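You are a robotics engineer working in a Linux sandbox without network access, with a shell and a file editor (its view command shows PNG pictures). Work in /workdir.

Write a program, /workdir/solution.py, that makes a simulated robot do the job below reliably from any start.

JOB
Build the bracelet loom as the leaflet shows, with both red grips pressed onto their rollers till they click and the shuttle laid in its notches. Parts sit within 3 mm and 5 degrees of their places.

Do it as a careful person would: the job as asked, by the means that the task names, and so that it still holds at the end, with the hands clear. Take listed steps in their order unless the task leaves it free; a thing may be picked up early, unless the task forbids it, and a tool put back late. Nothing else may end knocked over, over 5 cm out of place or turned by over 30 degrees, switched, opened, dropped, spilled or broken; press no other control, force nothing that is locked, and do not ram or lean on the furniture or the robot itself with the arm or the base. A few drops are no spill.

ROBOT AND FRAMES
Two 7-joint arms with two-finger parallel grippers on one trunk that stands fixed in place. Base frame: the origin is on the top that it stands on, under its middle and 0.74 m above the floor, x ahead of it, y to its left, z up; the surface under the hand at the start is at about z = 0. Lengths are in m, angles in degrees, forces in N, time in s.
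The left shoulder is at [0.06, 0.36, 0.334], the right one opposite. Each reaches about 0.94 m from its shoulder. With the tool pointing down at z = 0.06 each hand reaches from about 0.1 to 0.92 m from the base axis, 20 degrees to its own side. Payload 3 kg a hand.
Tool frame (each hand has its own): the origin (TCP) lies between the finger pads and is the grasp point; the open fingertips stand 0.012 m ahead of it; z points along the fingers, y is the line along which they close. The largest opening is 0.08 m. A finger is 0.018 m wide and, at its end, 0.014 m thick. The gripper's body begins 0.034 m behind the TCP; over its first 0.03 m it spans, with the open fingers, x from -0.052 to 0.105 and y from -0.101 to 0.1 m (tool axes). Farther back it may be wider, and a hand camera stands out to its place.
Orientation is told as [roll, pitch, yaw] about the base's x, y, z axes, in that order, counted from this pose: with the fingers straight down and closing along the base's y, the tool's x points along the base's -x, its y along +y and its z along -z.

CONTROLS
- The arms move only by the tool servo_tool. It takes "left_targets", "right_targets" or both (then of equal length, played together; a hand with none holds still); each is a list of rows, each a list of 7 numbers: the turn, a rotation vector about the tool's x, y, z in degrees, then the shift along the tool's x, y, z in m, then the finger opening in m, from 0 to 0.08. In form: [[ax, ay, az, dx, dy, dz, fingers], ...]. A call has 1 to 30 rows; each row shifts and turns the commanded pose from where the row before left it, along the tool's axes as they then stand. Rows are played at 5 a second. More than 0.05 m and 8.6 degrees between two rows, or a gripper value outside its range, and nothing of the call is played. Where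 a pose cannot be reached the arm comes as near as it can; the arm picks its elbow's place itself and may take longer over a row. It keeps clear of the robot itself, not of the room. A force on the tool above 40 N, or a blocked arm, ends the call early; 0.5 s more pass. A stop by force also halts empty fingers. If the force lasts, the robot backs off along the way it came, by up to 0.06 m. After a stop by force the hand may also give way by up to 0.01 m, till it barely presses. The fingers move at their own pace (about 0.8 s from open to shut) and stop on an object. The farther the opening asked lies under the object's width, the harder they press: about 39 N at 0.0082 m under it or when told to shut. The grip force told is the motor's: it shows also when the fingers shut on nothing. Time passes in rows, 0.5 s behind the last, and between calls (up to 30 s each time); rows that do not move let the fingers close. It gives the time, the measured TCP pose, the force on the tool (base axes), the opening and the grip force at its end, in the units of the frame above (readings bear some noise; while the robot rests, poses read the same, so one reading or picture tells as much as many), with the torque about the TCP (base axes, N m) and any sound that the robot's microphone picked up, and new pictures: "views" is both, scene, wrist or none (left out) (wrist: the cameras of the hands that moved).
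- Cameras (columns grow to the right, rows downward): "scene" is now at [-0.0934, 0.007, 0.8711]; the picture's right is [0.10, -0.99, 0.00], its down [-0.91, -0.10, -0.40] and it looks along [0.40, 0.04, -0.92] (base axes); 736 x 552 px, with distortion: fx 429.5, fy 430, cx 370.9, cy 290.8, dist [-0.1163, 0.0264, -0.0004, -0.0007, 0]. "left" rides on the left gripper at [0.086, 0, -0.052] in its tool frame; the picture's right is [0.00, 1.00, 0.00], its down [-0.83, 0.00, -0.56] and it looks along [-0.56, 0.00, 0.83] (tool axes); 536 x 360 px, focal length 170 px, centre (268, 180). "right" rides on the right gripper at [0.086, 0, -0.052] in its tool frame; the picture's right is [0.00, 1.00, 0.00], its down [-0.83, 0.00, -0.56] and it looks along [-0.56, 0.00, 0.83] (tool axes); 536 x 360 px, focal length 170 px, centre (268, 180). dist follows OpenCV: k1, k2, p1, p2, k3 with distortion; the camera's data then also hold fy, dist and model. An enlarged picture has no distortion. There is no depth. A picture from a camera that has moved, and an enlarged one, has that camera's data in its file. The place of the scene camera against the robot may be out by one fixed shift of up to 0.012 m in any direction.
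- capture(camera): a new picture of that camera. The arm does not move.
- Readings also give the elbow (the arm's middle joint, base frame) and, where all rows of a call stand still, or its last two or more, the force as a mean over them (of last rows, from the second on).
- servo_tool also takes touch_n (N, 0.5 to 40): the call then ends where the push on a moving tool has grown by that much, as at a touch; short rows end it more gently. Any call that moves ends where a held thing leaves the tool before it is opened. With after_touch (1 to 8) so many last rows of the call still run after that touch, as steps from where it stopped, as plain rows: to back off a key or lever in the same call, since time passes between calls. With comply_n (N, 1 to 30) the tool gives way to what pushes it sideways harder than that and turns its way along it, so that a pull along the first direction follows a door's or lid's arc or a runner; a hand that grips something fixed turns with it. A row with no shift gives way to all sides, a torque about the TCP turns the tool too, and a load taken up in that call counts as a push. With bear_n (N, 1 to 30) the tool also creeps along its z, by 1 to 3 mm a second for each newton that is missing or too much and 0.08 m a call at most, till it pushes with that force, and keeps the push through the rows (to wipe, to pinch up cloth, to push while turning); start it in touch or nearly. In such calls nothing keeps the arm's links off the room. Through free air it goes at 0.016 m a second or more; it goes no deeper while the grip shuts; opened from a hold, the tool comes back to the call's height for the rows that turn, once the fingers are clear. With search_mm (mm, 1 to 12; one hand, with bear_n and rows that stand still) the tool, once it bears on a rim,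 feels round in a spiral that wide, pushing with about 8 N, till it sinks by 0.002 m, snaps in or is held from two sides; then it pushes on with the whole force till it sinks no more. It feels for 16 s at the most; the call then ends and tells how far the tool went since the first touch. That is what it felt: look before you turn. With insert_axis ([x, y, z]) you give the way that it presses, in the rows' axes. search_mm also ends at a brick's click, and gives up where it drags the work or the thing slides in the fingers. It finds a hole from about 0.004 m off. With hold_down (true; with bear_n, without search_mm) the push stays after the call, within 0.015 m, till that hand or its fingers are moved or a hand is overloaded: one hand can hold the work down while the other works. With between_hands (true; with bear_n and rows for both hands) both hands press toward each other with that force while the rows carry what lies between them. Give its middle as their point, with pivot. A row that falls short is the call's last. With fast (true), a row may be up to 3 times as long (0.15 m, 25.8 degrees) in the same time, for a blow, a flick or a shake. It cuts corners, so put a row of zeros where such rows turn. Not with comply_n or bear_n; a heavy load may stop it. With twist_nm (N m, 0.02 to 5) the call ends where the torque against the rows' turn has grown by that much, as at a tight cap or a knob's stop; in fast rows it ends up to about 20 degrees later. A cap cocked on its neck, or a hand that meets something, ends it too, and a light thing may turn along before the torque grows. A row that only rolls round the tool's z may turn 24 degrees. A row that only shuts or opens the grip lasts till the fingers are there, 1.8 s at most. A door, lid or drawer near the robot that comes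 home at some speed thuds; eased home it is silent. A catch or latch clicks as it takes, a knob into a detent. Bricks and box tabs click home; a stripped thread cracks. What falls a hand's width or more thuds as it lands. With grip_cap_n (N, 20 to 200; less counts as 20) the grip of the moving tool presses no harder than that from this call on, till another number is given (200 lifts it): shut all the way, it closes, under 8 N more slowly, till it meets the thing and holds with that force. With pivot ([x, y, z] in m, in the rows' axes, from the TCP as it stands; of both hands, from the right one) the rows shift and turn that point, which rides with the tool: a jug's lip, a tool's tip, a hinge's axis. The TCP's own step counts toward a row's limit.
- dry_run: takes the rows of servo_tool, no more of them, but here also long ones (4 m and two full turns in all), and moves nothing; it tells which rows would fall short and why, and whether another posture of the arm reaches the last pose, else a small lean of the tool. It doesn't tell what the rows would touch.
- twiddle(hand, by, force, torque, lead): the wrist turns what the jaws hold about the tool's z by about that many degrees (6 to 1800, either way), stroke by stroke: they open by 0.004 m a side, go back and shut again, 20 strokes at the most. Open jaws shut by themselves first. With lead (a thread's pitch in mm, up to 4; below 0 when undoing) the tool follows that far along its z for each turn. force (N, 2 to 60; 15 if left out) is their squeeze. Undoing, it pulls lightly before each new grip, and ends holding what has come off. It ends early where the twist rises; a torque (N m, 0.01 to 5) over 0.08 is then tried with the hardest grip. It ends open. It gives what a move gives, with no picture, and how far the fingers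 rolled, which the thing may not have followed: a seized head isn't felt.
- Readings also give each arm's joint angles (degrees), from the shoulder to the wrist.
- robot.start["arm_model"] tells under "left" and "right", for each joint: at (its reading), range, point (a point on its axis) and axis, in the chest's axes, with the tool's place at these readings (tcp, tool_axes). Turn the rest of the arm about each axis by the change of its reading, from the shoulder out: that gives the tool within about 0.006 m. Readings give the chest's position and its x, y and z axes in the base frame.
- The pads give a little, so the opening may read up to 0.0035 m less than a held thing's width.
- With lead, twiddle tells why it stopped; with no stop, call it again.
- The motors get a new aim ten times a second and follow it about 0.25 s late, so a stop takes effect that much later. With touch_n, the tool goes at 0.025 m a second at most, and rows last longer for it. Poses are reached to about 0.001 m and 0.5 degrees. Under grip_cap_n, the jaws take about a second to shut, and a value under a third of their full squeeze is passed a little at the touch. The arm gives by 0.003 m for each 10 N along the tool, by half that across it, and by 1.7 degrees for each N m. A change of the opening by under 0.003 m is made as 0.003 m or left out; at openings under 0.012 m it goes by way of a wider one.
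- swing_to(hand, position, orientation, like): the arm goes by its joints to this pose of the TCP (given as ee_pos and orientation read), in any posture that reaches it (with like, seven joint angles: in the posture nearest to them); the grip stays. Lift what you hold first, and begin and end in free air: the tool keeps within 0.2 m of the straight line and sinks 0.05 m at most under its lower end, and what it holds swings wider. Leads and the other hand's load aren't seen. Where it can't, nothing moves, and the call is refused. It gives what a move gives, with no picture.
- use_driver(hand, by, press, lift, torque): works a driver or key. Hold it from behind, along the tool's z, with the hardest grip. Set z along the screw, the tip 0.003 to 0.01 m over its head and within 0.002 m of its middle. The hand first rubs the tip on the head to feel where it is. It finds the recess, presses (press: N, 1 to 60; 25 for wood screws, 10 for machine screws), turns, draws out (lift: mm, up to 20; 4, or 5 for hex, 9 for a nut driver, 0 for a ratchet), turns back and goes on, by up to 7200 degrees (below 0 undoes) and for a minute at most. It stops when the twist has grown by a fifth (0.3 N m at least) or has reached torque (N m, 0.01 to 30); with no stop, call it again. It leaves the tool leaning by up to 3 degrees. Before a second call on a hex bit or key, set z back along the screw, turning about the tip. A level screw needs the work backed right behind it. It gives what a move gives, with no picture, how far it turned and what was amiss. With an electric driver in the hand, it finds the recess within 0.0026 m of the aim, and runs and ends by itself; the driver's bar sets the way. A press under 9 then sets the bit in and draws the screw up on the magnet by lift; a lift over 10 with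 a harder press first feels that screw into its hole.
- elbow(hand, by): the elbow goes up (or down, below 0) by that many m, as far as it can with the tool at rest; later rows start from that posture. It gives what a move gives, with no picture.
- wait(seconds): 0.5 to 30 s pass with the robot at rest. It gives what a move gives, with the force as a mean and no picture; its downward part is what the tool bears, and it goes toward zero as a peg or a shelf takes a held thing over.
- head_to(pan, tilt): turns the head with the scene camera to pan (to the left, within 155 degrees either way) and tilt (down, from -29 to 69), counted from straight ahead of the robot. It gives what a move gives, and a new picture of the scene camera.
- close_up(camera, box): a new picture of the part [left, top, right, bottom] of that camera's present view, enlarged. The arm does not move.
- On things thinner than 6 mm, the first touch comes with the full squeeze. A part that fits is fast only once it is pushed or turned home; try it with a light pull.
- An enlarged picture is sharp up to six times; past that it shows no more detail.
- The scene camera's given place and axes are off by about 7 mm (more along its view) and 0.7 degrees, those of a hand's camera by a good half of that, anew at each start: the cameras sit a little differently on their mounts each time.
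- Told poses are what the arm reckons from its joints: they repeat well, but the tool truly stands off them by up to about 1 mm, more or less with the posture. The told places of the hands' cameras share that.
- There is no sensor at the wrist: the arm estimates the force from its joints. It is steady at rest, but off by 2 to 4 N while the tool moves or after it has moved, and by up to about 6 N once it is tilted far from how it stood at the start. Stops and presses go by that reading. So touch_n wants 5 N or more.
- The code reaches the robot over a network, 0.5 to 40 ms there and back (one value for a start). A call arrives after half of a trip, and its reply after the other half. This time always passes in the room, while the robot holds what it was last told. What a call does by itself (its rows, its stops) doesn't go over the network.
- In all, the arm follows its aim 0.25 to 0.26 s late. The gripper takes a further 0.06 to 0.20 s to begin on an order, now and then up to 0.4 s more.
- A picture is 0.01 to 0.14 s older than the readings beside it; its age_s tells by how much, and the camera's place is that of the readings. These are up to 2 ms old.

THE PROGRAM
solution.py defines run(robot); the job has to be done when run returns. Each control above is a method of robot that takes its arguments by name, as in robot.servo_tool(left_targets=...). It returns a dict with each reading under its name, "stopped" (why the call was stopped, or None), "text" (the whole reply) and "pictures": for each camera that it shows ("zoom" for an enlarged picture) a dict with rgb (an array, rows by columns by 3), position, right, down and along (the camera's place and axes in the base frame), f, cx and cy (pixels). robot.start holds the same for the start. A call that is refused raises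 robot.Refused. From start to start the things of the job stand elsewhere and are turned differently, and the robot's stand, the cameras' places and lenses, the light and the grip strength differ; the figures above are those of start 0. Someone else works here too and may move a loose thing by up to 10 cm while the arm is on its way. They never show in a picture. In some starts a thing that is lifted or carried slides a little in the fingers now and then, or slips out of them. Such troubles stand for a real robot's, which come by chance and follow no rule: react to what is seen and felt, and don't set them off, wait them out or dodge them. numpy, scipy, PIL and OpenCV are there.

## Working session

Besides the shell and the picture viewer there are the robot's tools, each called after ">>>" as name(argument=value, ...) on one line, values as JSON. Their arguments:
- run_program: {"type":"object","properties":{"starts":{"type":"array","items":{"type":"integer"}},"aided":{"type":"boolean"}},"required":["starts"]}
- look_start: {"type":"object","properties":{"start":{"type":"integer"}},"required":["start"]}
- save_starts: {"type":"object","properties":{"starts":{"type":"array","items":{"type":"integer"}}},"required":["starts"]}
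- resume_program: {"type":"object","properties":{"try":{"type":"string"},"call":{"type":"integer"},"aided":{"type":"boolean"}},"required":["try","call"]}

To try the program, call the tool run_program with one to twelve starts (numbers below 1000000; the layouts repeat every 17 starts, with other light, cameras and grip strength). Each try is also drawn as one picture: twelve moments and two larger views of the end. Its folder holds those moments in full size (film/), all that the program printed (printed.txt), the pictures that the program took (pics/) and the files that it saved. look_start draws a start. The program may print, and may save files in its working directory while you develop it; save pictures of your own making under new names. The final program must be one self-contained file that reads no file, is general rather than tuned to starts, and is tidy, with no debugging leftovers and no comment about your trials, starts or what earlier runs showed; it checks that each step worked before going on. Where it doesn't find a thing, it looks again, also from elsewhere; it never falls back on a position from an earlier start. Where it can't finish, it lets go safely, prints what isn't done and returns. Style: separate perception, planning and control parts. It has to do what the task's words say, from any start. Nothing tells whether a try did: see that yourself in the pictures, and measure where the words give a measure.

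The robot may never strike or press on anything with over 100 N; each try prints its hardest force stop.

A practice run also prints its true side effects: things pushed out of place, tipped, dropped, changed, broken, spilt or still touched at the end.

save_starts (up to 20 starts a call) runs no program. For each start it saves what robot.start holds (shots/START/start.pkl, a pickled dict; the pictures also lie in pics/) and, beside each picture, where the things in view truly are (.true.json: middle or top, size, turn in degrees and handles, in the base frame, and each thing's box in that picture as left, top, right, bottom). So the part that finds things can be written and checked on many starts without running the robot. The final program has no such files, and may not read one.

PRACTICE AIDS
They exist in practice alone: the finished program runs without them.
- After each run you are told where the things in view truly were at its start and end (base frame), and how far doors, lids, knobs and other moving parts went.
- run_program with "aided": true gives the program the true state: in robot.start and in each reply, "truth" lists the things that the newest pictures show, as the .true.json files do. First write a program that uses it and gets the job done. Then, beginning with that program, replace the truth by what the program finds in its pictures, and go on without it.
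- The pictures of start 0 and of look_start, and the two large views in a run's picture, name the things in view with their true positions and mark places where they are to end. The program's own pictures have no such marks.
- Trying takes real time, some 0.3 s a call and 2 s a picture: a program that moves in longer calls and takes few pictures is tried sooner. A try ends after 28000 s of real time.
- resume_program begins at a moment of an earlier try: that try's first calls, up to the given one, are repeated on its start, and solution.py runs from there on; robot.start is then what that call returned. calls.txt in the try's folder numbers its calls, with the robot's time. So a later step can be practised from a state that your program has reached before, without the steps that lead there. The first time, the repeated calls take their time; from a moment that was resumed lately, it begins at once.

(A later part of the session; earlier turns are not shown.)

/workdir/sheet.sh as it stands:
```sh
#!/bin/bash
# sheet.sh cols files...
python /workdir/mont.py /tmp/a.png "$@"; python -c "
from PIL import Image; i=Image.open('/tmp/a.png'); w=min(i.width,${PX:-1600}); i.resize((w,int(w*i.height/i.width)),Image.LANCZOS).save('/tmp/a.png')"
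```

View /tmp/a.png

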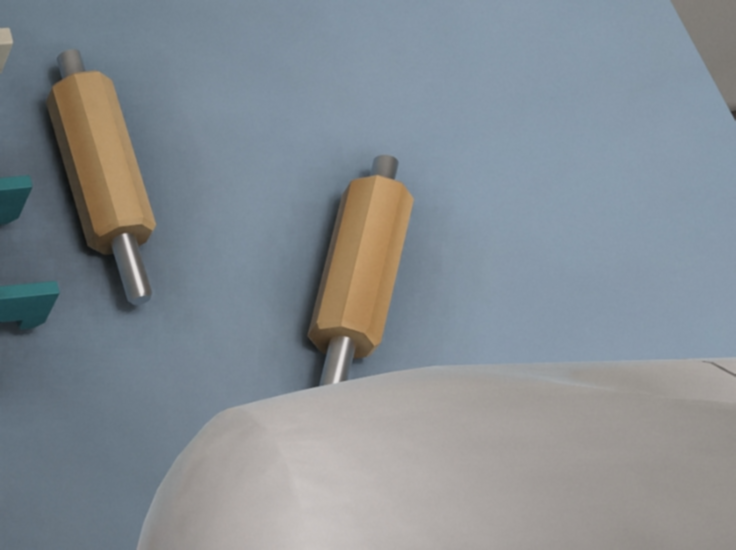

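```bash
cd /workdir; ls runs/048_start146/ | tr '\n' ' ' | cut -c1-2500; echo; ls runs/048_start146/pics | sed -n '180,200p'; sed -n 70,220p dev/p1_models.py
```

```text
calls.txt ck104.pkl ck145.pkl ck160.pkl ck203.pkl ck244.pkl ck300.pkl ck331.pkl ck355.pkl ck383.pkl ck412.pkl ck451.pkl ck492.pkl ck533.pkl ck573.pkl ck599.pkl ck625.pkl ck64.pkl ck651.pkl ck677.pkl ck702.pkl ck728.pkl ck754.pkl ck778.pkl ck804.pkl ck830.pkl ck854.pkl ck880.pkl ck906.pkl ck929.pkl film film.png log.txt o022.jpg o024.jpg o041.jpg o042.jpg o043.jpg o044.jpg o045.jpg o046.jpg o047.jpg o048.jpg o049.jpg o050.jpg o051.jpg o054.jpg o055.jpg o056.jpg o057.jpg o058.jpg o059.jpg o060.jpg o061.jpg o062.jpg o063.jpg o064.jpg o070.jpg o071.jpg o072.jpg o073.jpg o074.jpg o075.jpg o076.jpg o077.jpg o078.jpg o079.jpg o080.jpg o083.jpg o084.jpg o085.jpg o086.jpg o087.jpg o088.jpg o089.jpg o090.jpg o091.jpg o092.jpg o093.jpg o096.jpg o097.jpg o098.jpg o099.jpg o100.jpg o101.jpg o102.jpg o103.jpg o104.jpg o107.jpg o108.jpg o110.jpg o111.jpg o112.jpg o113.jpg o121.jpg o122.jpg o123.jpg o124.jpg o125.jpg o126.jpg o127.jpg o128.jpg o129.jpg o130.jpg o133.jpg o134.jpg o143.jpg o144.jpg o145.jpg o146.jpg o147.jpg o148.jpg o149.jpg o150.jpg o151.jpg o152.jpg o153.jpg o156.jpg o157.jpg o158.jpg o159.jpg o160.jpg o161.jpg o162.jpg o163.jpg o164.jpg o165.jpg o166.jpg o169.jpg o170.jpg o171.jpg o172.jpg o173.jpg o174.jpg o175.jpg o176.jpg o177.jpg o178.jpg o179.jpg o182.jpg o183.jpg o184.jpg o187.jpg o188.jpg o189.jpg o190.jpg o194.jpg o195.jpg o196.jpg o197.jpg o201.jpg o202.jpg o203.jpg o204.jpg o208.jpg o209.jpg o210.jpg o211.jpg o215.jpg o216.jpg o217.jpg o218.jpg o222.jpg o223.jpg o224.jpg o225.jpg o229.jpg o230.jpg o231.jpg o232.jpg o236.jpg o237.jpg o238.jpg o239.jpg o243.jpg o244.jpg o245.jpg o246.jpg o250.jpg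 o251.jpg o252.jpg o253.jpg o257.jpg o258.jpg o259.jpg o260.jpg o264.jpg o265.jpg o266.jpg o267.jpg o271.jpg o272.jpg o273.jpg o274.jpg o278.jpg o279.jpg o280.jpg o281.jpg o285.jpg o286.jpg o287.jpg o288.jpg pics printed.txt solution.py views.pkl worlds.pkl 

255_zoom.png
258_zoom.json
258_zoom.png
259_zoom.json
259_zoom.png
262_zoom.json
262_zoom.png
263_zoom.json
263_zoom.png
271_zoom.json
271_zoom.png
272_zoom.json
272_zoom.png
275_zoom.json
275_zoom.png
276_scene.json
276_scene.png
281_zoom.json
281_zoom.png
283_zoom.json
283_zoom.png
    hook = ((51.6, 8), (51.6, 3), (54.5, 0), (58.5, 0), (62, 3.5), (62, 8))
    pieces += [plate([(sign * x, z) for x, z in hook], 6) for sign in (-1, 1)]
    return Shape([(piece, "teal") for piece in pieces], bevel=0.3 * MM)


def heddle_shape():
    pieces = [box((-37, 37), (-4, 4), (0, 72)), box((-60, -37), (-4, 4), (30, 52)),
              box((37, 60), (-4, 4), (30, 52))]
    return Shape([(piece, "white") for piece in pieces], bevel=0.5 * MM)


def shuttle_shape():
    prong = ((31, 0), (65, 0), (75, 7), (75, 12), (31, 12))
    pieces = [(np.array([(sx * x, sy * y, z) for x, y in prong for z in (-2.5, 2.5)]) * MM, "wood")
              for sx in (-1, 1) for sy in (-1, 1)]
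    yarn = lathe([(-31, 12.5), (31, 12.5)], 16) * (1, 1, 8.6 / 12.5)
    return Shape(pieces + [(yarn, "pink")])


def leaflet_shape():
    """A propped-up board with a white margin; the origin is the middle of its foot."""
    margin = [box((-210, 210), (0, 2), zs) for zs in ((0, 8), (289, 297))]
    margin += [box(xs, (0, 2), (8, 289)) for xs in ((-210, -202), (202, 210))]
    pieces = [(piece, "white") for piece in margin] + [(box((-202, 202), (0, 2), (8, 289)), "any")]
    prop = np.vstack([box((-205, 205), (5, 135), (0,)), box((-205, 205), (135,), (255,))])
    board = [(apply(turn("x", -27), piece), colour) for piece, colour in pieces]
    return Shape(board + [(prop, "any")])


@dataclass
class Pinch:
    """A way to hold a part: the tool's pose on it, the width there and how much it is disliked."""
    pose: np.ndarray
    width: float
    cost: float


def pinches(xs, zs, width, roll=0, y=0):
    """Pinches on a grid in millimetres; the first x and the first z are the best."""
    return [Pinch(shift(x * MM, y * MM, z * MM) @ turn("x", roll), width * MM,
                  abs(x) / 25 + min(2, abs(z - zs[0]) / 8)) for x in xs for z in zs]


def edge_pinches(xs, z, width, thickness):
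    """Pinches from edge to edge, for a plate that lies on either face."""
    return [pinch for sign in (-1, 1)
            for pinch in pinches(xs, (z,), width, roll=90, y=sign * (15 - thickness / 2))]


@dataclass(eq=False)
class Kind:
    """A kind of part, with the turns that leave it alike, its ways to lie and to be held.

    The reversal turns it end for end, which leaves it only nearly alike.
    """
    name: str
    shape: Shape
    colour: str
    twins: list
    lies: list
    pinches: list = field(default_factory=list)
    rest: Shape = None
    tilts: tuple = (0, 15, 30, 45, 60, 75)
    stand_backs: tuple = (0,)
    bearing_share: float = 0.0
    reversal: np.ndarray = None


def turns(axis, count):
    return [turn(axis, 360 * k / count) for k in range(count)]


def lying(height, axis="x", degrees=0):
    return shift(z=height * MM) @ turn(axis, degrees)


LEAFLET = Kind("leaflet", leaflet_shape(), "white", turns("z", 1), [lying(0)])
BASE = Kind("base", base_shape(), "brown", turns("z", 2), [lying(0)])
SIDE = Kind("side", side_shape(), "wood", turns("z", 1),
            [lying(18), lying(6, "x", 90), lying(6, "x", -90)],
            pinches((0, -42, 49, -85, 85), (36, 46, 16), 12)
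            + edge_pinches((0, -42, 49, -119, 119), 28, 56, 12),
            rest=Shape([(box((-107, 107), (-23, 23), (-18, -12)), "steel"),
                        (box((-107, 107), (-13, 13), (-12, 10)), "steel")]),
            reversal=turn("z", 180))
ROLLER = Kind("roller", roller_shape(), "wood", turns("x", 8), [lying(13)],
              pinches((0, -14, 14, -27, 27), (2.5,), 26), reversal=turn("z", 180))
GRIP = Kind("grip", grip_shape(), "red", turns("x", 12),
            [lying(16.4), lying(7, "y", 90), lying(14, "y", -90)],
            pinches((-10, -7, -3, 3), (0,), 33), tilts=(0, 15, 35, 45, 55, 75), stand_backs=(0, 6),
            reversal=shift(x=-7 * MM) @ turn("z", 180))
COMB = Kind("comb", comb_shape(), "teal", turns("z", 2), [lying(6), lying(3, "x", 90)],
            pinches((0, -24, 24), (28, 33, 38.3, 4), 6) + pinches((-52, 52), (20,), 6)
            + edge_pinches((0, -24, 24), 16, 32, 6) + edge_pinches((-55, 55), 14, 28, 6),
            rest=Shape([(box((-35, 35), (-25, 25), (-6, 0)), "steel"),
                        (box((-35, 35), (-9, 9), (0, 12)), "steel")]))
HEDDLE = Kind("heddle", heddle_shape(), "white", turns("z", 2), [lying(6), lying(4, "x", 90)],
              pinches((0, -24, 24), (66, 6), 8) + pinches((-50, 50), (41,), 8)
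              + edge_pinches((-50, 50), 41, 22, 8), rest=COMB.rest)
# The shuttle's width is given as it is when squeezed, so that the fingers open little at its seat.
SHUTTLE = Kind("shuttle", shuttle_shape(), "pink",
               [a @ b for a in turns("z", 2) for b in turns("x", 2)], [lying(8.6)],
               pinches((0, -20, 20), (8,), 22) + pinches((-45, 45, -62, 62), (7, 10), 22),
               bearing_share=0.65)
KIT = ((SHUTTLE, 1), (SIDE, 2), (ROLLER, 2), (GRIP, 2), (COMB, 2), (HEDDLE, 1))
UNSURVEYED = Shape([(box((0, 700), (-800, 800), (0, 80)), "any")])


@dataclass(eq=False)
class Seat:
    """A part's place in the loom's frame, and the stroke over which it slides in."""
    name: str
    kind: Kind
    pose: np.ndarray
    depth: float
    direction: tuple = (0, 0, -1)

    def way_in(self, loom):
        return loom[:3, :3] @ self.direction

    def entry(self, loom):
        """The level shift from the seat to where the part is brought down."""
        return tuple(-(self.depth + 0.012) * self.way_in(loom) * LEVEL)


def across(cut, height):
    """A pose across the loom, over a cut's floor; x points to the loom's front, which is -y."""
    x, _, floor = cut
    return shift(x * MM, 0, (BASE_TOP + floor + height) * MM) @ turn("z", -90)


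ENDS = ("left", "right")
GRIP_ON_ROLLER = shift(x=60.5 * MM) @ turn("z", 180)
SEATS = [
    *(Seat(f"{name} side", SIDE, shift(0, y * MM, BASE_TOP * MM), TENON_DEPTH * MM)
      for name, y in (("back", SIDE_Y), ("front", -SIDE_Y))),
    *(Seat(f"{end} roller", ROLLER, across(cut, AXLE_RADIUS), 34 * MM)
      for end, cut in zip(ENDS, ROLLER_CUTS)),
    *(Seat(f"{end} grip", GRIP, across(cut, AXLE_RADIUS) @ GRIP_ON_ROLLER, 15 * MM, (0, 1, 0))
      for end, cut in zip(ENDS, ROLLER_CUTS)),
    *(Seat(f"{end} comb", COMB, across(cut, -8), 20 * MM) for end, cut in zip(ENDS, COMB_CUTS)),
    Seat("heddle", HEDDLE, across(HEDDLE_CUT, -30), 48 * MM),
    Seat("shuttle", SHUTTLE, across(SHUTTLE_CUT, 2.5), 7 * MM)]


def seats_of(kind):
    return [seat for seat in SEATS if seat.kind is kind]


def seats_before(seat):
    return SEATS[:SEATS.index(seat)]
```

```bash
cd /workdir; cat dev/p5_job.py
```

```text
# ======================================================================================
# The job
# ======================================================================================

# How many steps in a row may bring the loom no further, and how often it may be slid.
PATIENCE, MOST_SLIDES = 16, 4
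# How far the loom may stand from where it is planned to stand.
ASTRAY = 0.015


class Builder:
    """Works through the leaflet, always doing what is due by what it last saw."""

    def __init__(self, robot):
        self.rig, self.world = Rig(robot), World()
        self.arms = Arms(self.rig, self.world)
        self.eyes = Lookout(self.rig, self.arms, self.world)
        self.hands = Hands(self.rig, self.arms, self.eyes, self.world)
        self.has_bearings, self.is_second_try = False, False
        self.site, self.slides = None, 0

    def get_bearings(self):
        """Finds the base, trues the cameras and finds the parts."""
        if not self.world.base:
            for hand in HANDS:
                self.arms.rise(hand, 0.36)
            self.arms.park()
            self.eyes.calibrate()
        self.eyes.anchor_scene_camera()
        self.eyes.take_stock()
        self.has_bearings = True

    def cramped_seats(self):
        """The seats that need the most room, those of rollers and grips, unless they are done."""
        done = [part.seat for part in self.world.seated() if not part.awaits_click()]
        return [seat for seat in seats_of(ROLLER) + seats_of(GRIP) if seat not in done]

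    def best_site(self, start):
        """Where to slide the loom from a pose, with the cost of bringing the grips there."""
        world = self.world
        small = [part for part in world.loose() if not part.kind.rest]
        things = world.solids(world.base, *world.seated(), *small, *world.loose(SIDE))
        small_solids = [(part.shape, part.local) for part in small]
        site = plan_site(things, small_solids, start, self.cramped_seats())
        for grip, seat in zip(world.loose(GRIP), seats_of(GRIP)):
            rooms = rooms_among(things + loom_solids(site.end, seats_before(seat)))
            route = plan_route(rooms, all_holds(rooms, GRIP, grip.local), seat, site.end)
            site.cost += (route.cost if route else DEAD_END_COST) / 2
        log("site", round(site.cost, 1), tw(inverse(site.start) @ site.end))
        return site

    def choose_site(self):
        """Plans the site unless the loom stands as planned; a bare base works either way round."""
        base, site = self.world.base, self.site
        planned = (site.start, site.end) if site else ()
        if all(displacement(BASE.shape, base.local, pose) > 2 * ASTRAY for pose in planned):
            twins = [IDENTITY] if self.world.seated() else BASE.twins
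            self.site = cheapest(self.best_site(base.local @ twin) for twin in twins)
            base.local = self.site.start

    def set_aside(self, rooms, kind, holds):
        """A route to a free spot from which a part is easily brought to its seat later on."""
        seat, site = seats_of(kind)[0], self.site.end
        loom = loom_solids(site, seats_before(seat))
        onward = all_holds(rooms_among(loom), kind, site @ seat.pose, seat.entry(site))
        return plan_staging(rooms, kind, holds, onward, loom)

    def deliver(self, hand, seats):
        """Brings the part in a hand a step nearer to one of the seats, or else sets it aside."""
        world, rooms, kind = self.world, self.arms.rooms(), self.world.held(hand).kind
        holds = [Hold(hand, world.grasp(hand), None, 0)] if self.eyes.measure_hold(hand) else []
        route = cheapest(plan_route(rooms, holds, seat, world.base.local)
                         for seat in seats if seat.kind is kind)
        route = route or self.set_aside(rooms, kind, holds)
        log("deliver", kind.name, hand, route and (round(float(route.cost), 1), "lean", round(lean(route.place.tool)) if route.place else None, "stage" * (route.stage is not None)))
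        if not route:
            self.hands.let_go(hand)
        elif route.handover:
            self.hands.hand_over(hand, route.handover)
        elif route.stage is not None:
            self.hands.put_down(hand, route.place, route.stage)
        else:
            self.hands.insert(hand, route.seat, route.place)

    def draw_out(self, parts):
        """Draws a part that cannot be gripped into the open; not far, if a rest may come along."""
        for part in parts:
            lengths = (0.025, 0.04) if touches(part, self.world.rests) else (0.025, 0.05, 0.1)
            plan = plan_drag(self.arms.rooms(part), part.kind, part.local, lengths)
            if plan:
                log("===== drag", part.kind.name, plan.hand, round(plan.cost, 1), "bears" * plan.bears, round(lean(plan.start.tool)), (plan.stroke * 1000).round())
                return self.hands.drag(part, plan)
        raise Setback(f"the part that is due {'cannot be got at' if parts else 'is not found'}")

    def fit_next(self, seats, parts):
        """Takes the part that suits one of the seats best, bearing in mind what is then left."""
        world, kind, routes = self.world, seats[0].kind, {}
        for part in parts:
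            rooms = self.arms.rooms(part)
            holds = all_holds(rooms, kind, part.local)
            for seat in seats:
                routes[part, seat] = plan_route(rooms, holds, seat, world.base.local)

        def cost_with_rest(pair):
            rest = [route.cost if route else 2 * DEAD_END_COST
                    for other, route in routes.items() if not set(other) & set(pair)]
            return routes[pair].cost + 0.9 * min(rest, default=0)

        if not any(routes.values()):
            return self.clear_away(*parts)
        part, seat = min((pair for pair in routes if routes[pair]), key=cost_with_rest)
        hold = routes[part, seat].first
        log("=====", seat.name, hold.hand, round(routes[part, seat].cost, 1), "lean", round(lean(hold.station.tool)))
        self.hands.take(part, hold)
        self.deliver(hold.hand, [seat])

    def awkward_part(self):
        """A small part that would be hard to get at once the loom has grown beside it, or None."""
        world = self.world
        for part in (part for part in world.loose() if not part.kind.rest):
            seats = seats_of(part.kind)
            used = [other for seat in seats_before(seats[0]) for other in world.loose(seat.kind)]
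            loom = loom_solids(self.site.end, seats_before(seats[-1]))
            now = taking_cost(world.solids(part), part.kind, part.local)
            later = taking_cost(world.solids(part, world.base, *used) + loom, part.kind, part.local)
            log("awkward", part.kind.name, round(now, 1), round(later, 1))
            if later > now + REGRASP_COST:
                return part
        return None

    def blockers(self, parts):
        """The loose neighbours without which one of some parts could be gripped, nearest first."""
        def is_blocked(part, *without):
            things = self.world.solids(part, *without)
            return taking_cost(things, part.kind, part.local) >= DEAD_END_COST

        for part in filter(is_blocked, parts):
            others = [other for other in self.world.loose() if other is not part]
            others.sort(key=lambda other: separation(other.local, part.local)[0])
            for group in (others[:1], others[1:2], others[:2]):
                if not is_blocked(part, *group):
                    yield from group

    def clear_away(self, *parts):
        """Brings one of some parts out to a free spot; failing that, what is in its way."""
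        for part in itertools.chain(parts, self.blockers(parts)):
            rooms = self.arms.rooms(part)
            holds = all_holds(rooms, part.kind, part.local)
            if holds:
                route = self.set_aside(rooms, part.kind, holds)
                hold = route.first if route else cheapest(holds)
                log("===== clear", part.kind.name, hold.hand, bool(route))
                self.hands.take(part, hold)
                return self.deliver(hold.hand, [])
        self.draw_out(parts)

    def slide_is_due(self):
        """True if the loom is off its site, has both sides to be taken by, and needs the room."""
        off_site = displacement(BASE.shape, self.world.base.local, self.site.end) > ASTRAY
        has_sides = len(self.world.seated(SIDE)) == 2
        return off_site and has_sides and any(self.cramped_seats()) and self.slides < MOST_SLIDES

    def slide_loom(self):
        """Slides the loom to its site, or first clears a part out of its way."""
        world, end, options = self.world, self.site.end, []
        for part in world.loose():
            if not part.kind.rest and in_the_way([(part.shape, part.local)], world.base.local, end):
                return self.clear_away(part)
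        rooms = self.arms.rooms(world.base, *world.seated())
        for side in world.seated(SIDE):
            route = plan_carry(rooms, SIDE, all_holds(rooms, SIDE, side.pose()), end @ side.local)
            options += [(route, side)] if route else []
        log("===== slide")
        self.slides += 1
        if options:
            route, side = min(options, key=lambda option: option[0].cost)
            self.hands.slide_loom(side, route, end)

    def press_home(self, grip):
        seat = self.world.base.local @ grip.seat.pose
        plan = plan_squeeze(self.arms.rooms(), grip.pose(), seat)
        if not plan:
            self.site = None
            raise Setback(f"the hands cannot get at the {grip.seat.name}")
        log("===== squeeze", grip.seat.name, round(plan.cost, 1))
        self.hands.squeeze(grip, plan)

    def check_all(self):
        """Looks the finished loom over from several sides."""
        world = self.world
        around = padded(BASE.shape, moved(world.base.local, 0.04 * UP), 0.04)
        views = self.eyes.views_of(around, (0, 0))
        self.arms.park()
        for part in world.seated():
            self.eyes.inspect(part, views)

    def advance(self):
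        """Does the next thing that is due; returns False when nothing is left."""
        world = self.world
        if not self.has_bearings:
            self.get_bearings()
        holders = [hand for hand in HANDS if world.held(hand)]
        # A held part gets a second try before it is carried up and away for a look round.
        self.is_second_try = bool(holders) and not self.is_second_try
        if not self.is_second_try:
            self.eyes.survey()
            self.choose_site()
        checkpoint(self)
        seats, fallen = world.due_seats(), world.fallen_on_loom()
        due = world.loose(seats[0].kind) if seats else []
        if holders:
            self.deliver(holders[0], seats)
        elif self.slide_is_due() and not fallen:
            self.slide_loom()
        elif world.unclicked():
            self.press_home(world.unclicked()[0])
        elif not seats:
            self.check_all()
            return False
        elif set(fallen) & set(due):
            self.fit_next(seats, set(fallen) & set(due))
        elif fallen:
            self.clear_away(*fallen)
        elif not world.seated() and (part := self.awkward_part()):
            self.clear_away(part)
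        else:
            self.fit_next(seats, uppermost(due))
        return True

    def recover(self):
        """Gets the hands clear after a setback; without the base, also looks from elsewhere."""
        rig, world = self.rig, self.world
        rig.rest()
        for hand in HANDS:
            if self.hands.is_empty(hand):
                if world.held(hand):
                    world.forget(world.held(hand))
            elif not world.held(hand) and rig.finger_aims[hand] == 0:
                rig.fingers(hand, min(WIDEST, rig.opening(hand) + 0.012))
            self.arms.rise(hand, 0.16, touch_n=2 * TOUCH)
        if not world.base:
            self.eyes.turn_head()

    def give_up(self):
        """Puts down what the hands hold, parks the arms and tells what is not done."""
        world = self.world
        for hand in filter(world.held, HANDS):
            with contextlib.suppress(Setback):
                self.hands.let_go(hand)
        with contextlib.suppress(Setback):
            self.arms.park()
        undone = [f"the {seat.name} is not fitted" for seat in world.open_seats()]
        undone += [f"the {grip.seat.name} has not clicked" for grip in world.unclicked()]
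        print("Not done:", "; ".join(undone) or "the finished loom could not be checked")

    def build(self):
        """Goes on until the loom is built or many steps in a row have brought it no further."""
        furthest, patience = 0, PATIENCE
        while patience:
            try:
                if not self.advance():
                    print("The loom is built.")
                    return
            except Exception as setback:  # Whatever has gone wrong, the hands must get clear.
                print(f"Setback: {setback}")
                log("SETBACK", setback, "" if isinstance(setback, Setback) else _tb.format_exc())
                with contextlib.suppress(Setback):
                    self.recover()
            done = sum(1 + part.clicked for part in self.world.seated())
            patience -= 1
            if done > furthest:
                furthest, patience, self.world.snags = done, PATIENCE, []
        self.give_up()


def run(robot):
    Builder(robot).build()
```

```bash
cd /workdir; PX=1400 ./sheet.sh 2 runs/048_start146/o187.jpg runs/048_start146/o188.jpg runs/048_start146/o189.jpg runs/048_start146/o288.jpg; sed -n 1,420p dev/p3_planning.py
```

```text
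# ======================================================================================
# Planning
# ======================================================================================

# The posture in which an arm is out of the way and out of the scene camera's view of the table,
# and a higher one in which it lets the other arm pass underneath.
PARKED = np.array([-12.0, -35.0, 0.0, 140.0, 0.0, 75.0, -45.0])
RAISED = np.array([-12.0, -35.0, 0.0, 100.0, 0.0, 115.0, -45.0])
# The height over its work from which a hand comes down, and its gap to a thing it is to push.
HOVER, STAND_OFF = 0.07, 6 * MM
# The clearance beyond which more is no gain, and those that gripper and arm keep when they swing.
AMPLE, ROOMY = 0.03, np.array([0.028, 0.02])
# Plans are compared by a cost that is about 1 for an easy move.
REGRASP_COST, HOPELESS, DEAD_END_COST, IMPOSSIBLE = 3, 8, 15, 1000
# Where both arms have the most room, and how far to the side a part may be put down.
CLEARING = np.array([0.42, 0.0])
BOTH_HANDS_BREADTH, ONE_HAND_BREADTH = 0.44, 0.54
# The costs of sliding the loom, by the length of the slide.
SLIDE_COSTS = {0.042: 4, 0.075: 24}
# In a handover: the gap between the hands, the spare opening, and the stroke of either hand.
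SHARING_GAP, HANDOVER_SPARE, HANDOVER_STROKE = 0.008, 0.02, 0.06
MEETING_PLACES = ((0.33, 0, 0.17), (0.26, 0, 0.2), (0.33, 0, 0.26))
RANDOM = np.random.default_rng(0)


class Setback(Exception):
    """A step did not work; it may work after another look."""


class Snag(Setback):
    """A step did not work because of where a hand went; another way may do better."""


class Obstacles:
    """Posed shapes to keep clear of; clearances from them are only counted up to a limit."""

    def __init__(self, solids):
        self.solids = solids
        self.inverses = np.reshape([inverse(pose) for _, pose in solids], (-1, 4, 4))
        self.lows = np.reshape([shape.low for shape, _ in solids], (-1, 3))
        self.highs = np.reshape([shape.high for shape, _ in solids], (-1, 3))

    def _local(self, points):
        """Each point in the frame of each obstacle."""
        turned = points @ self.inverses[:, :3, :3].reshape(-1, 3).T
        return turned.reshape(len(points), -1, 3) + self.inverses[:, :3, 3]

    def ball_gap(self, centres, radii):
        local = self._local(centres)
        outside = np.maximum(np.maximum(local - self.highs, self.lows - local), 0)
        rough = np.sqrt(dot(outside, outside)) - radii[:, None]
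        return min((np.maximum(rough[:, k], self.solids[k][0].distance(local[:, k]) - radii).min()
                    for k in np.flatnonzero(rough.min(axis=0) < AMPLE)), default=AMPLE)

    def gap(self, solids, least=AMPLE):
        for shape, pose in solids:
            corners = self._local(apply(pose, shape.corners))
            rough = np.maximum(corners.min(axis=0) - self.highs, self.lows - corners.max(axis=0))
            for k in np.flatnonzero(rough.max(axis=1) < least):
                obstacle, relative = self.solids[k][0], self.inverses[k] @ pose
                least = obstacle.nearest(apply(relative, shape.probes), least)
                least = shape.nearest(apply(inverse(relative), obstacle.probes), least)
                if least < 0:
                    return least
        return least


def gap(solids, others):
    return Obstacles(others).gap(solids)


def lowest(solids):
    return min(apply(pose, shape.corners)[:, 2].min() for shape, pose in solids)


def lean(tool):
    """The angle between the fingers and straight down."""
    return math.degrees(math.atan2(math.hypot(*tool[:2, 2]), -tool[2, 2]))


def hand_solids(tool):
    return [(PALM, tool), (CAMERA_BODY, tool)]


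def gripper_solids(tool, opening, load=()):
    """The gripper at a pose, with a load that is posed in the tool's frame."""
    carried = [(shape, tool @ pose) for shape, pose in load]
    return hand_solids(tool) + finger_solids(tool, opening) + carried


def cheapest(plans):
    return min(filter(None, plans), key=lambda plan: plan.cost, default=None)


def shortest_route(costs, is_clear, verdicts):
    """The cheapest chain of clear links from node 0 to node 1; links are tested when needed."""
    for (a, b), clear in verdicts.items():
        costs[a, b] = costs[b, a] = costs[a, b] if clear else np.inf
    for _ in range(1500):
        lengths, before = dijkstra(costs, indices=1, return_predecessors=True)
        if np.isinf(lengths[0]):
            break
        route = [0]
        while route[-1] != 1:
            route.append(before[route[-1]])
        for a, b in itertools.pairwise(route):
            verdicts[a, b] = verdicts.get((a, b)) or is_clear(a, b)
            if not verdicts[a, b]:
                costs[a, b] = costs[b, a] = np.inf
                break
        else:
            return route
    return None


def discomfort(joints):
    """A cost for postures that are near a joint's end, twisted, stretched or folded up."""
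    room = np.minimum(joints - JOINT_LOW, JOINT_HIGH - joints)
    wanted_room = np.array([30, 25, 30, 10, 30, 15, 30])
    cramped = 3 * ramp(room, wanted_room, 0) ** 2 + IMPOSSIBLE * (room < 2.5)
    twisted = (joints / np.array([110, 130, 110, np.inf, 130, np.inf, np.inf])) ** 2
    elbow = joints[..., 3]
    stretched = 3 * ramp(elbow, 65, 30) ** 2 + IMPOSSIBLE * (elbow < 36)
    folded = 3 * ramp(elbow - 9 * ramp(abs(joints[..., 2]), 60, 10), 160, 168)
    return (cramped + twisted).sum(axis=-1) + stretched + folded


def usable_postures(hand, tool):
    options = postures(hand, tool)
    return options[discomfort(options) < IMPOSSIBLE]


def nearest_of(options, joints):
    """Of some postures the one that is nearest to another, unless all are far from it."""
    options = options[np.abs(options - joints).max(axis=1) < 45]
    return options[np.linalg.norm(options - joints, axis=1).argmin()] if len(options) else None


def nearest_posture(hand, tool, joints):
    return nearest_of(usable_postures(hand, tool), joints)


def look_pose(target, yaw, tilt, distance):
    """A tool pose whose camera sees the target a little above the fingers."""
    tool = turn("z", yaw) @ FINGERS_DOWN @ turn("y", tilt)
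    return moved(tool, target - apply(tool @ HAND_CAMERA, distance * np.array([0, -0.15, 0.99])))


@dataclass
class Lane:
    """The way up from a tool pose: at a slant, and veering off once it is clear of the table."""
    slant: np.ndarray
    veer: np.ndarray

    def above(self, tool, height):
        return moved(tool, height * (UP + self.slant) + ramp(height, 0.015, HOVER) * self.veer)


@dataclass
class Station:
    """A tool pose to work at, and the posture above it from which it is reached."""
    tool: np.ndarray
    lane: Lane
    joints: np.ndarray
    hover_joints: np.ndarray
    opening: float
    cost: float


class Room:
    """What an arm has to keep clear of: things on the table, wall, trunk and the other arm."""

    def __init__(self, hand, things, other_joints=PARKED, other_opening=WIDEST, snags=()):
        self.hand, self.things = hand, things
        self.snags = [tool for snagged, tool in snags if snagged == hand]
        self.other_balls = arm_balls(OTHER[hand], other_joints)
        other_gripper = gripper_solids(tool_at(OTHER[hand], other_joints), other_opening)
        fixtures = [(TRUNK, IDENTITY), (WALL, IDENTITY), *other_gripper]
        self.on_table, self.fixtures = Obstacles(things), Obstacles(fixtures + BERTHS)
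        self.everything = Obstacles(things + fixtures)
        self._stations = {}

    def gripper_gap(self, tool, opening, load=()):
        """Clearance of the gripper and its load from the table and the things on it."""
        solids = gripper_solids(tool, opening, load)
        height = lowest(solids)
        return height if height < 0 else min(height, self.on_table.gap(solids))

    def links_gap(self, balls):
        """Clearance of the links, given as their balls, from everything."""
        radii, links, sizes = BALL_RADII[:, None], balls[ELBOW_BALLS], BALL_RADII[ELBOW_BALLS]
        return min((cdist(balls, balls) - radii - BALL_RADII)[WRIST_BALLS, STAND_BALLS].min(),
                   (cdist(balls, self.other_balls) - radii - OTHER_RADII).min(),
                   (links[:, 2] - sizes).min(), self.everything.ball_gap(links, sizes))

    def _posture_gap(self, joints, gripper):
        balls, before_wrist = arm_balls(self.hand, joints), slice(WRIST_BALLS.start - 1)
        centres = np.vstack([balls[before_wrist], self.other_balls])
        radii = np.concatenate([BALL_RADII[before_wrist], OTHER_RADII])
        return min(gripper.ball_gap(centres, radii), self.links_gap(balls))

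    def arm_gap(self, joints, opening, load=()):
        """Clearance of the links from everything, and of the gripper from robot and wall."""
        solids = gripper_solids(tool_at(self.hand, joints), opening, load)
        return min(self.fixtures.gap(solids), self._posture_gap(joints, Obstacles(solids)))

    def clear_postures(self, options, solids, margin, tries=8):
        """Those postures that keep a margin with the gripper at one place, the easiest first."""
        costs, gripper = discomfort(options), Obstacles(solids)
        fixed_gap = self.fixtures.gap(solids) if len(options) else 0
        for _ in range(tries if fixed_gap >= margin else 0):
            if np.isinf(costs.min()):
                return
            joints = options[costs.argmin()]
            costs[np.abs(options - joints).max(axis=1) < 20] = np.inf
            clearance = min(fixed_gap, self._posture_gap(joints, gripper))
            if clearance >= margin:
                yield joints, clearance

    def free_posture(self, tool):
        """A posture with ample room for an empty hand at a pose, or None."""
        options = usable_postures(self.hand, tool)
        if not len(options) or self.gripper_gap(tool, WIDEST) < 0.02:
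            return None
        return next(self.clear_postures(options, gripper_solids(tool, WIDEST), 0.02), [None])[0]

    def station(self, tool, width, entry=(0, 0, 0)):
        """A way to take or leave a thing of some width at a tool pose, or None.

        The tool comes down to the pose shifted by entry, and goes on from there. Open fingers come
        down along their pads, and from farther out where the arm cannot fold up enough.
        """
        key = (*(tool[:3].ravel() * 2000).round(), width, *entry)
        if key not in self._stations:
            closing = tool[:3, 1] * bool(width)
            outward = (tool[:3, 3] - SHOULDERS[self.hand]) * LEVEL
            slant = closing * LEVEL * closing[2] / (closing[2] ** 2 - 1)
            found = self._find_station(tool, width, entry, Lane(slant, 0 * outward))
            if not found and tool[2, 3] < 0.025 and np.linalg.norm(outward) < 0.24:
                found = self._find_station(tool, width, entry, Lane(slant, 0.05 * unit(outward)))
            self._stations[key] = found
        return self._stations[key]

    def _find_station(self, tool, width, entry, lane):
        height = lowest(gripper_solids(tool, width or 0))
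        options = usable_postures(self.hand, tool) if height > 1.5 * MM else ()
        if not len(options) or self.wariness(tool) > HOPELESS:
            return None
        shares = (0, 0.3, 0.6, 1) if any(entry) else (0.3, 0.6, 1)
        way = [tool] + [lane.above(moved(tool, entry), HOVER * share) for share in shares]
        body_gap = self.on_table.gap([solid for pose in way for solid in hand_solids(pose)], 8 * MM)
        if body_gap < 2 * MM:
            return None
        for spare, margin in ((22, 4), (14, 3), (9, 2), (6, 0.5)):
            opening = min(WIDEST, width + spare * MM) if width else 0
            fingers = [solid for pose in way for solid in finger_solids(pose, opening)]
            if lowest(fingers[:2]) > 1.5 * MM and self.on_table.gap(fingers, 5 * MM) >= margin * MM:
                break
        else:
            return None
        tight = ramp(spare, 22, 0) + ramp(body_gap, 8 * MM, 0) + ramp(height, 3.5 * MM, 2 * MM)
        stations, above = [], functools.cache(lambda: usable_postures(self.hand, way[-1]))
        solids = gripper_solids(tool, opening)
        for joints, clearance in self.clear_postures(options, solids, 8 * MM):
            hover = nearest_of(above(), joints)
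            clearance = 0 if hover is None else min(clearance, self.arm_gap(hover, opening))
            if clearance >= 8 * MM:
                cost = (discomfort(joints) + discomfort(hover)) / 2 + self.wariness(tool)
                cost += tight + 4 * ramp(clearance, AMPLE, 8 * MM) ** 2
                stations.append(Station(tool, lane, joints, hover, opening, cost))
            if clearance > 0.024:
                break
        return cheapest(stations)

    def wariness(self, tool):
        """A cost for going where the hand has got stuck before."""
        return sum(ramp(distance, 0.06, 0.02) * (1 + 2 * ramp(angle, 30, 0))
                   for distance, angle in (separation(tool, snag) for snag in self.snags))

    def path(self, start, goal, opening, load, effort):
        """Postures to swing through, ending with the goal, such that nothing is touched; or None.

        An effort of 1 tries the straight way only, 2 also plain detours, 3 also random ones.
        """
        def clearances(joints):
            tool = tool_at(self.hand, joints)
            return np.r_[self.gripper_gap(tool, opening, load), self.arm_gap(joints, opening, load)]

        def is_clear(a, b):
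            steps = np.linspace(stops[a], stops[b], int(np.abs(stops[b] - stops[a]).max() / 2) + 3)
            needed = np.minimum(needs.get(a, ROOMY), needs.get(b, ROOMY))
            if any((clearances(step) < needed).any() for step in RANDOM.permutation(steps[1:-1])):
                return False
            places = np.array([tool_at(self.hand, joints)[:3, 3] for joints in steps])
            bulge = np.linalg.norm(places - np.linspace(places[0], places[-1], len(steps)), axis=1)
            return bulge.max() < 0.14 and places[:, 2].min() > places[[0, -1], 2].min() - 0.03

        stops, verdicts = [start, goal], {}
        needs = {end: np.minimum(ROOMY, clearances(stops[end]) - 4 * MM) for end in (0, 1)}
        scattered = (centre + RANDOM.normal(0, spread, 7)
                     for centre in (start, goal, (start + goal) / 2)
                     for spread in np.linspace(5, 35, 80))
        for stopovers in ((), self._stopovers(start, goal), scattered)[:effort]:
            stops += [joints for joints in stopovers
                      if discomfort(joints) < 8 and (clearances(joints) >= ROOMY).all()]
            places = [tool_at(self.hand, joints)[:3, 3] for joints in stops]
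            route = shortest_route(0.7 + cdist(stops, stops) / 100 + cdist(places, places) / 0.2,
                                   is_clear, verdicts)
            if route:
                return [stops[index] for index in route[1:]]
        return None

    def can_reach(self, joints, opening=WIDEST):
        """True if the parked arm has a plain way to a posture."""
        return self.path(PARKED, joints, opening, (), 2) is not None

    def can_sweep(self, start, stroke):
        """True if shut fingers can get to a station, go on over a stroke and rise from there.

        The hand has to stay clear even if the fingers slip off what they bear on.
        """
        joints, drop = start.joints, min(0.025, lowest(finger_solids(start.tool, 0))) * UP
        for tool in (moved(start.tool, share * stroke) for share in (0.33, 0.67, 1)):
            joints = nearest_posture(self.hand, tool, joints)
            if (joints is None or self.arm_gap(joints, 0) < 8 * MM or not self.station(tool, None)
                    or self.on_table.gap(hand_solids(moved(tool, -drop))) < MM):
                return False
        return self.can_reach(start.hover_joints, 0)

    def _stopovers(self, start, goal):
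        """Postures above and beside the straight ways between start, goal and parking."""
        yield PARKED
        for a, b, count in ((start, goal, 6), (start, PARKED, 3), (goal, PARKED, 3)):
            ends = [tool_at(self.hand, joints)[:3, 3] for joints in (a, b)]
            for joints, place in zip(np.linspace(a, b, count), np.linspace(*ends, count)):
                tool = make_pose(tool_at(self.hand, joints)[:3, :3], place)
                inward = unit(np.r_[CLEARING - place[:2], 0])
                for up, aside in ((0.04, 0), (0.1, 0), (0.04, 0.05), (0.12, 0.09)):
                    stop = nearest_posture(self.hand, moved(tool, up * UP + aside * inward), joints)
                    if stop is not None:
                        yield stop


def plan_looks(room, target, asides, distance=0.25):
    """Postures from which a camera sees a target from different sides, each shifted by an aside."""
    chosen = []
    for aside in asides:
        options = []
        for yaw, tilt in itertools.product(range(-180, 180, 30), (0, 20)):
            joints = room.free_posture(look_pose(target, yaw, tilt, distance) @ shift(y=aside))
            if joints is not None:
                apart = np.array([(yaw - other + 180) % 360 - 180 for other, _ in chosen])
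                alike = 3 * ramp(abs(apart), 100, 0).sum()
                options.append((discomfort(joints) + tilt / 40 + alike, yaw, joints))
        options.sort(key=lambda option: option[0])
        in_reach = ((yaw, joints) for _, yaw, joints in options if room.can_reach(joints))
        chosen += itertools.islice(in_reach, 1)
    return sorted((joints for _, joints in chosen), key=lambda joints: joints[6])


def plan_watch(rooms, points, worker):
    """A posture from which a camera sees points past the working tool and across it, or None."""
    options, target = [], points.mean(axis=0)
    for yaw, tilt, distance in itertools.product(range(-180, 180, 15), (-35, -20, -5), (0.3, 0.36)):
        tool = look_pose(target, yaw, tilt, distance)
        eye = (tool @ HAND_CAMERA)[:3, 3]
        hidden = np.any([shape.hides(apply(inverse(pose), eye), apply(inverse(pose), points))
                         for shape, pose in hand_solids(worker) + rooms[0].things], axis=0)
        crosswise = abs(unit(target - eye) @ worker[:3, 1])
        options.append((10 * distance + 8 * hidden.mean() - 4 * crosswise, tool))
    for _, tool in sorted(options, key=lambda option: option[0]):
        joints = rooms[0].free_posture(tool)
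        if (joints is not None and all(room.arm_gap(joints, WIDEST) > 0.02 for room in rooms)
                and Room(rooms[0].hand, rooms[0].things).can_reach(joints)):
            return joints
    return None


@dataclass
class Hold:
    """How a hand holds a part at a station."""
    hand: str
    grasp: Pinch
    station: Station
    cost: float


def is_workable(tool):
    return lean(tool) < 62 and abs(tool[2, 1]) < 0.75


def lean_cost(tool):
    return (lean(tool) / 30) ** 2 + 4 * tool[2, 1] ** 2


@functools.cache
def grasps_of(kind):
    """Every pinch of a kind at every tilt at which the hand stays clear of the part itself."""
    found = {}
    for pinch, quarter, tilt, flip, back in itertools.product(
            kind.pinches, turns("y", 4), kind.tilts, turns("z", 2), kind.stand_backs):
        grasp = pinch.pose @ quarter @ turn("y", tilt) @ flip @ shift(z=-back * MM)
        if gap(hand_solids(grasp), [(kind.shape, IDENTITY)]) > 6 * MM:
            for twin in kind.twins:
                key = tuple((twin @ grasp * 2000).round().ravel())
                found.setdefault(key, Pinch(twin @ grasp, pinch.width, pinch.cost + back / 10))
    return list(found.values())


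def rooms_among(things, snags=()):
    return {hand: Room(hand, things, snags=snags) for hand in HANDS}


def plan_holds(room, grasps, pose, entry=(0, 0, 0), slack=0.0, limit=np.inf):
    """The easiest way for a hand to hold a part at a pose, and those that cost up to slack more."""
    holds = []
    options = [(grasp.cost + lean_cost(pose @ grasp.pose), grasp)
               for grasp in grasps if is_workable(pose @ grasp.pose)]
```

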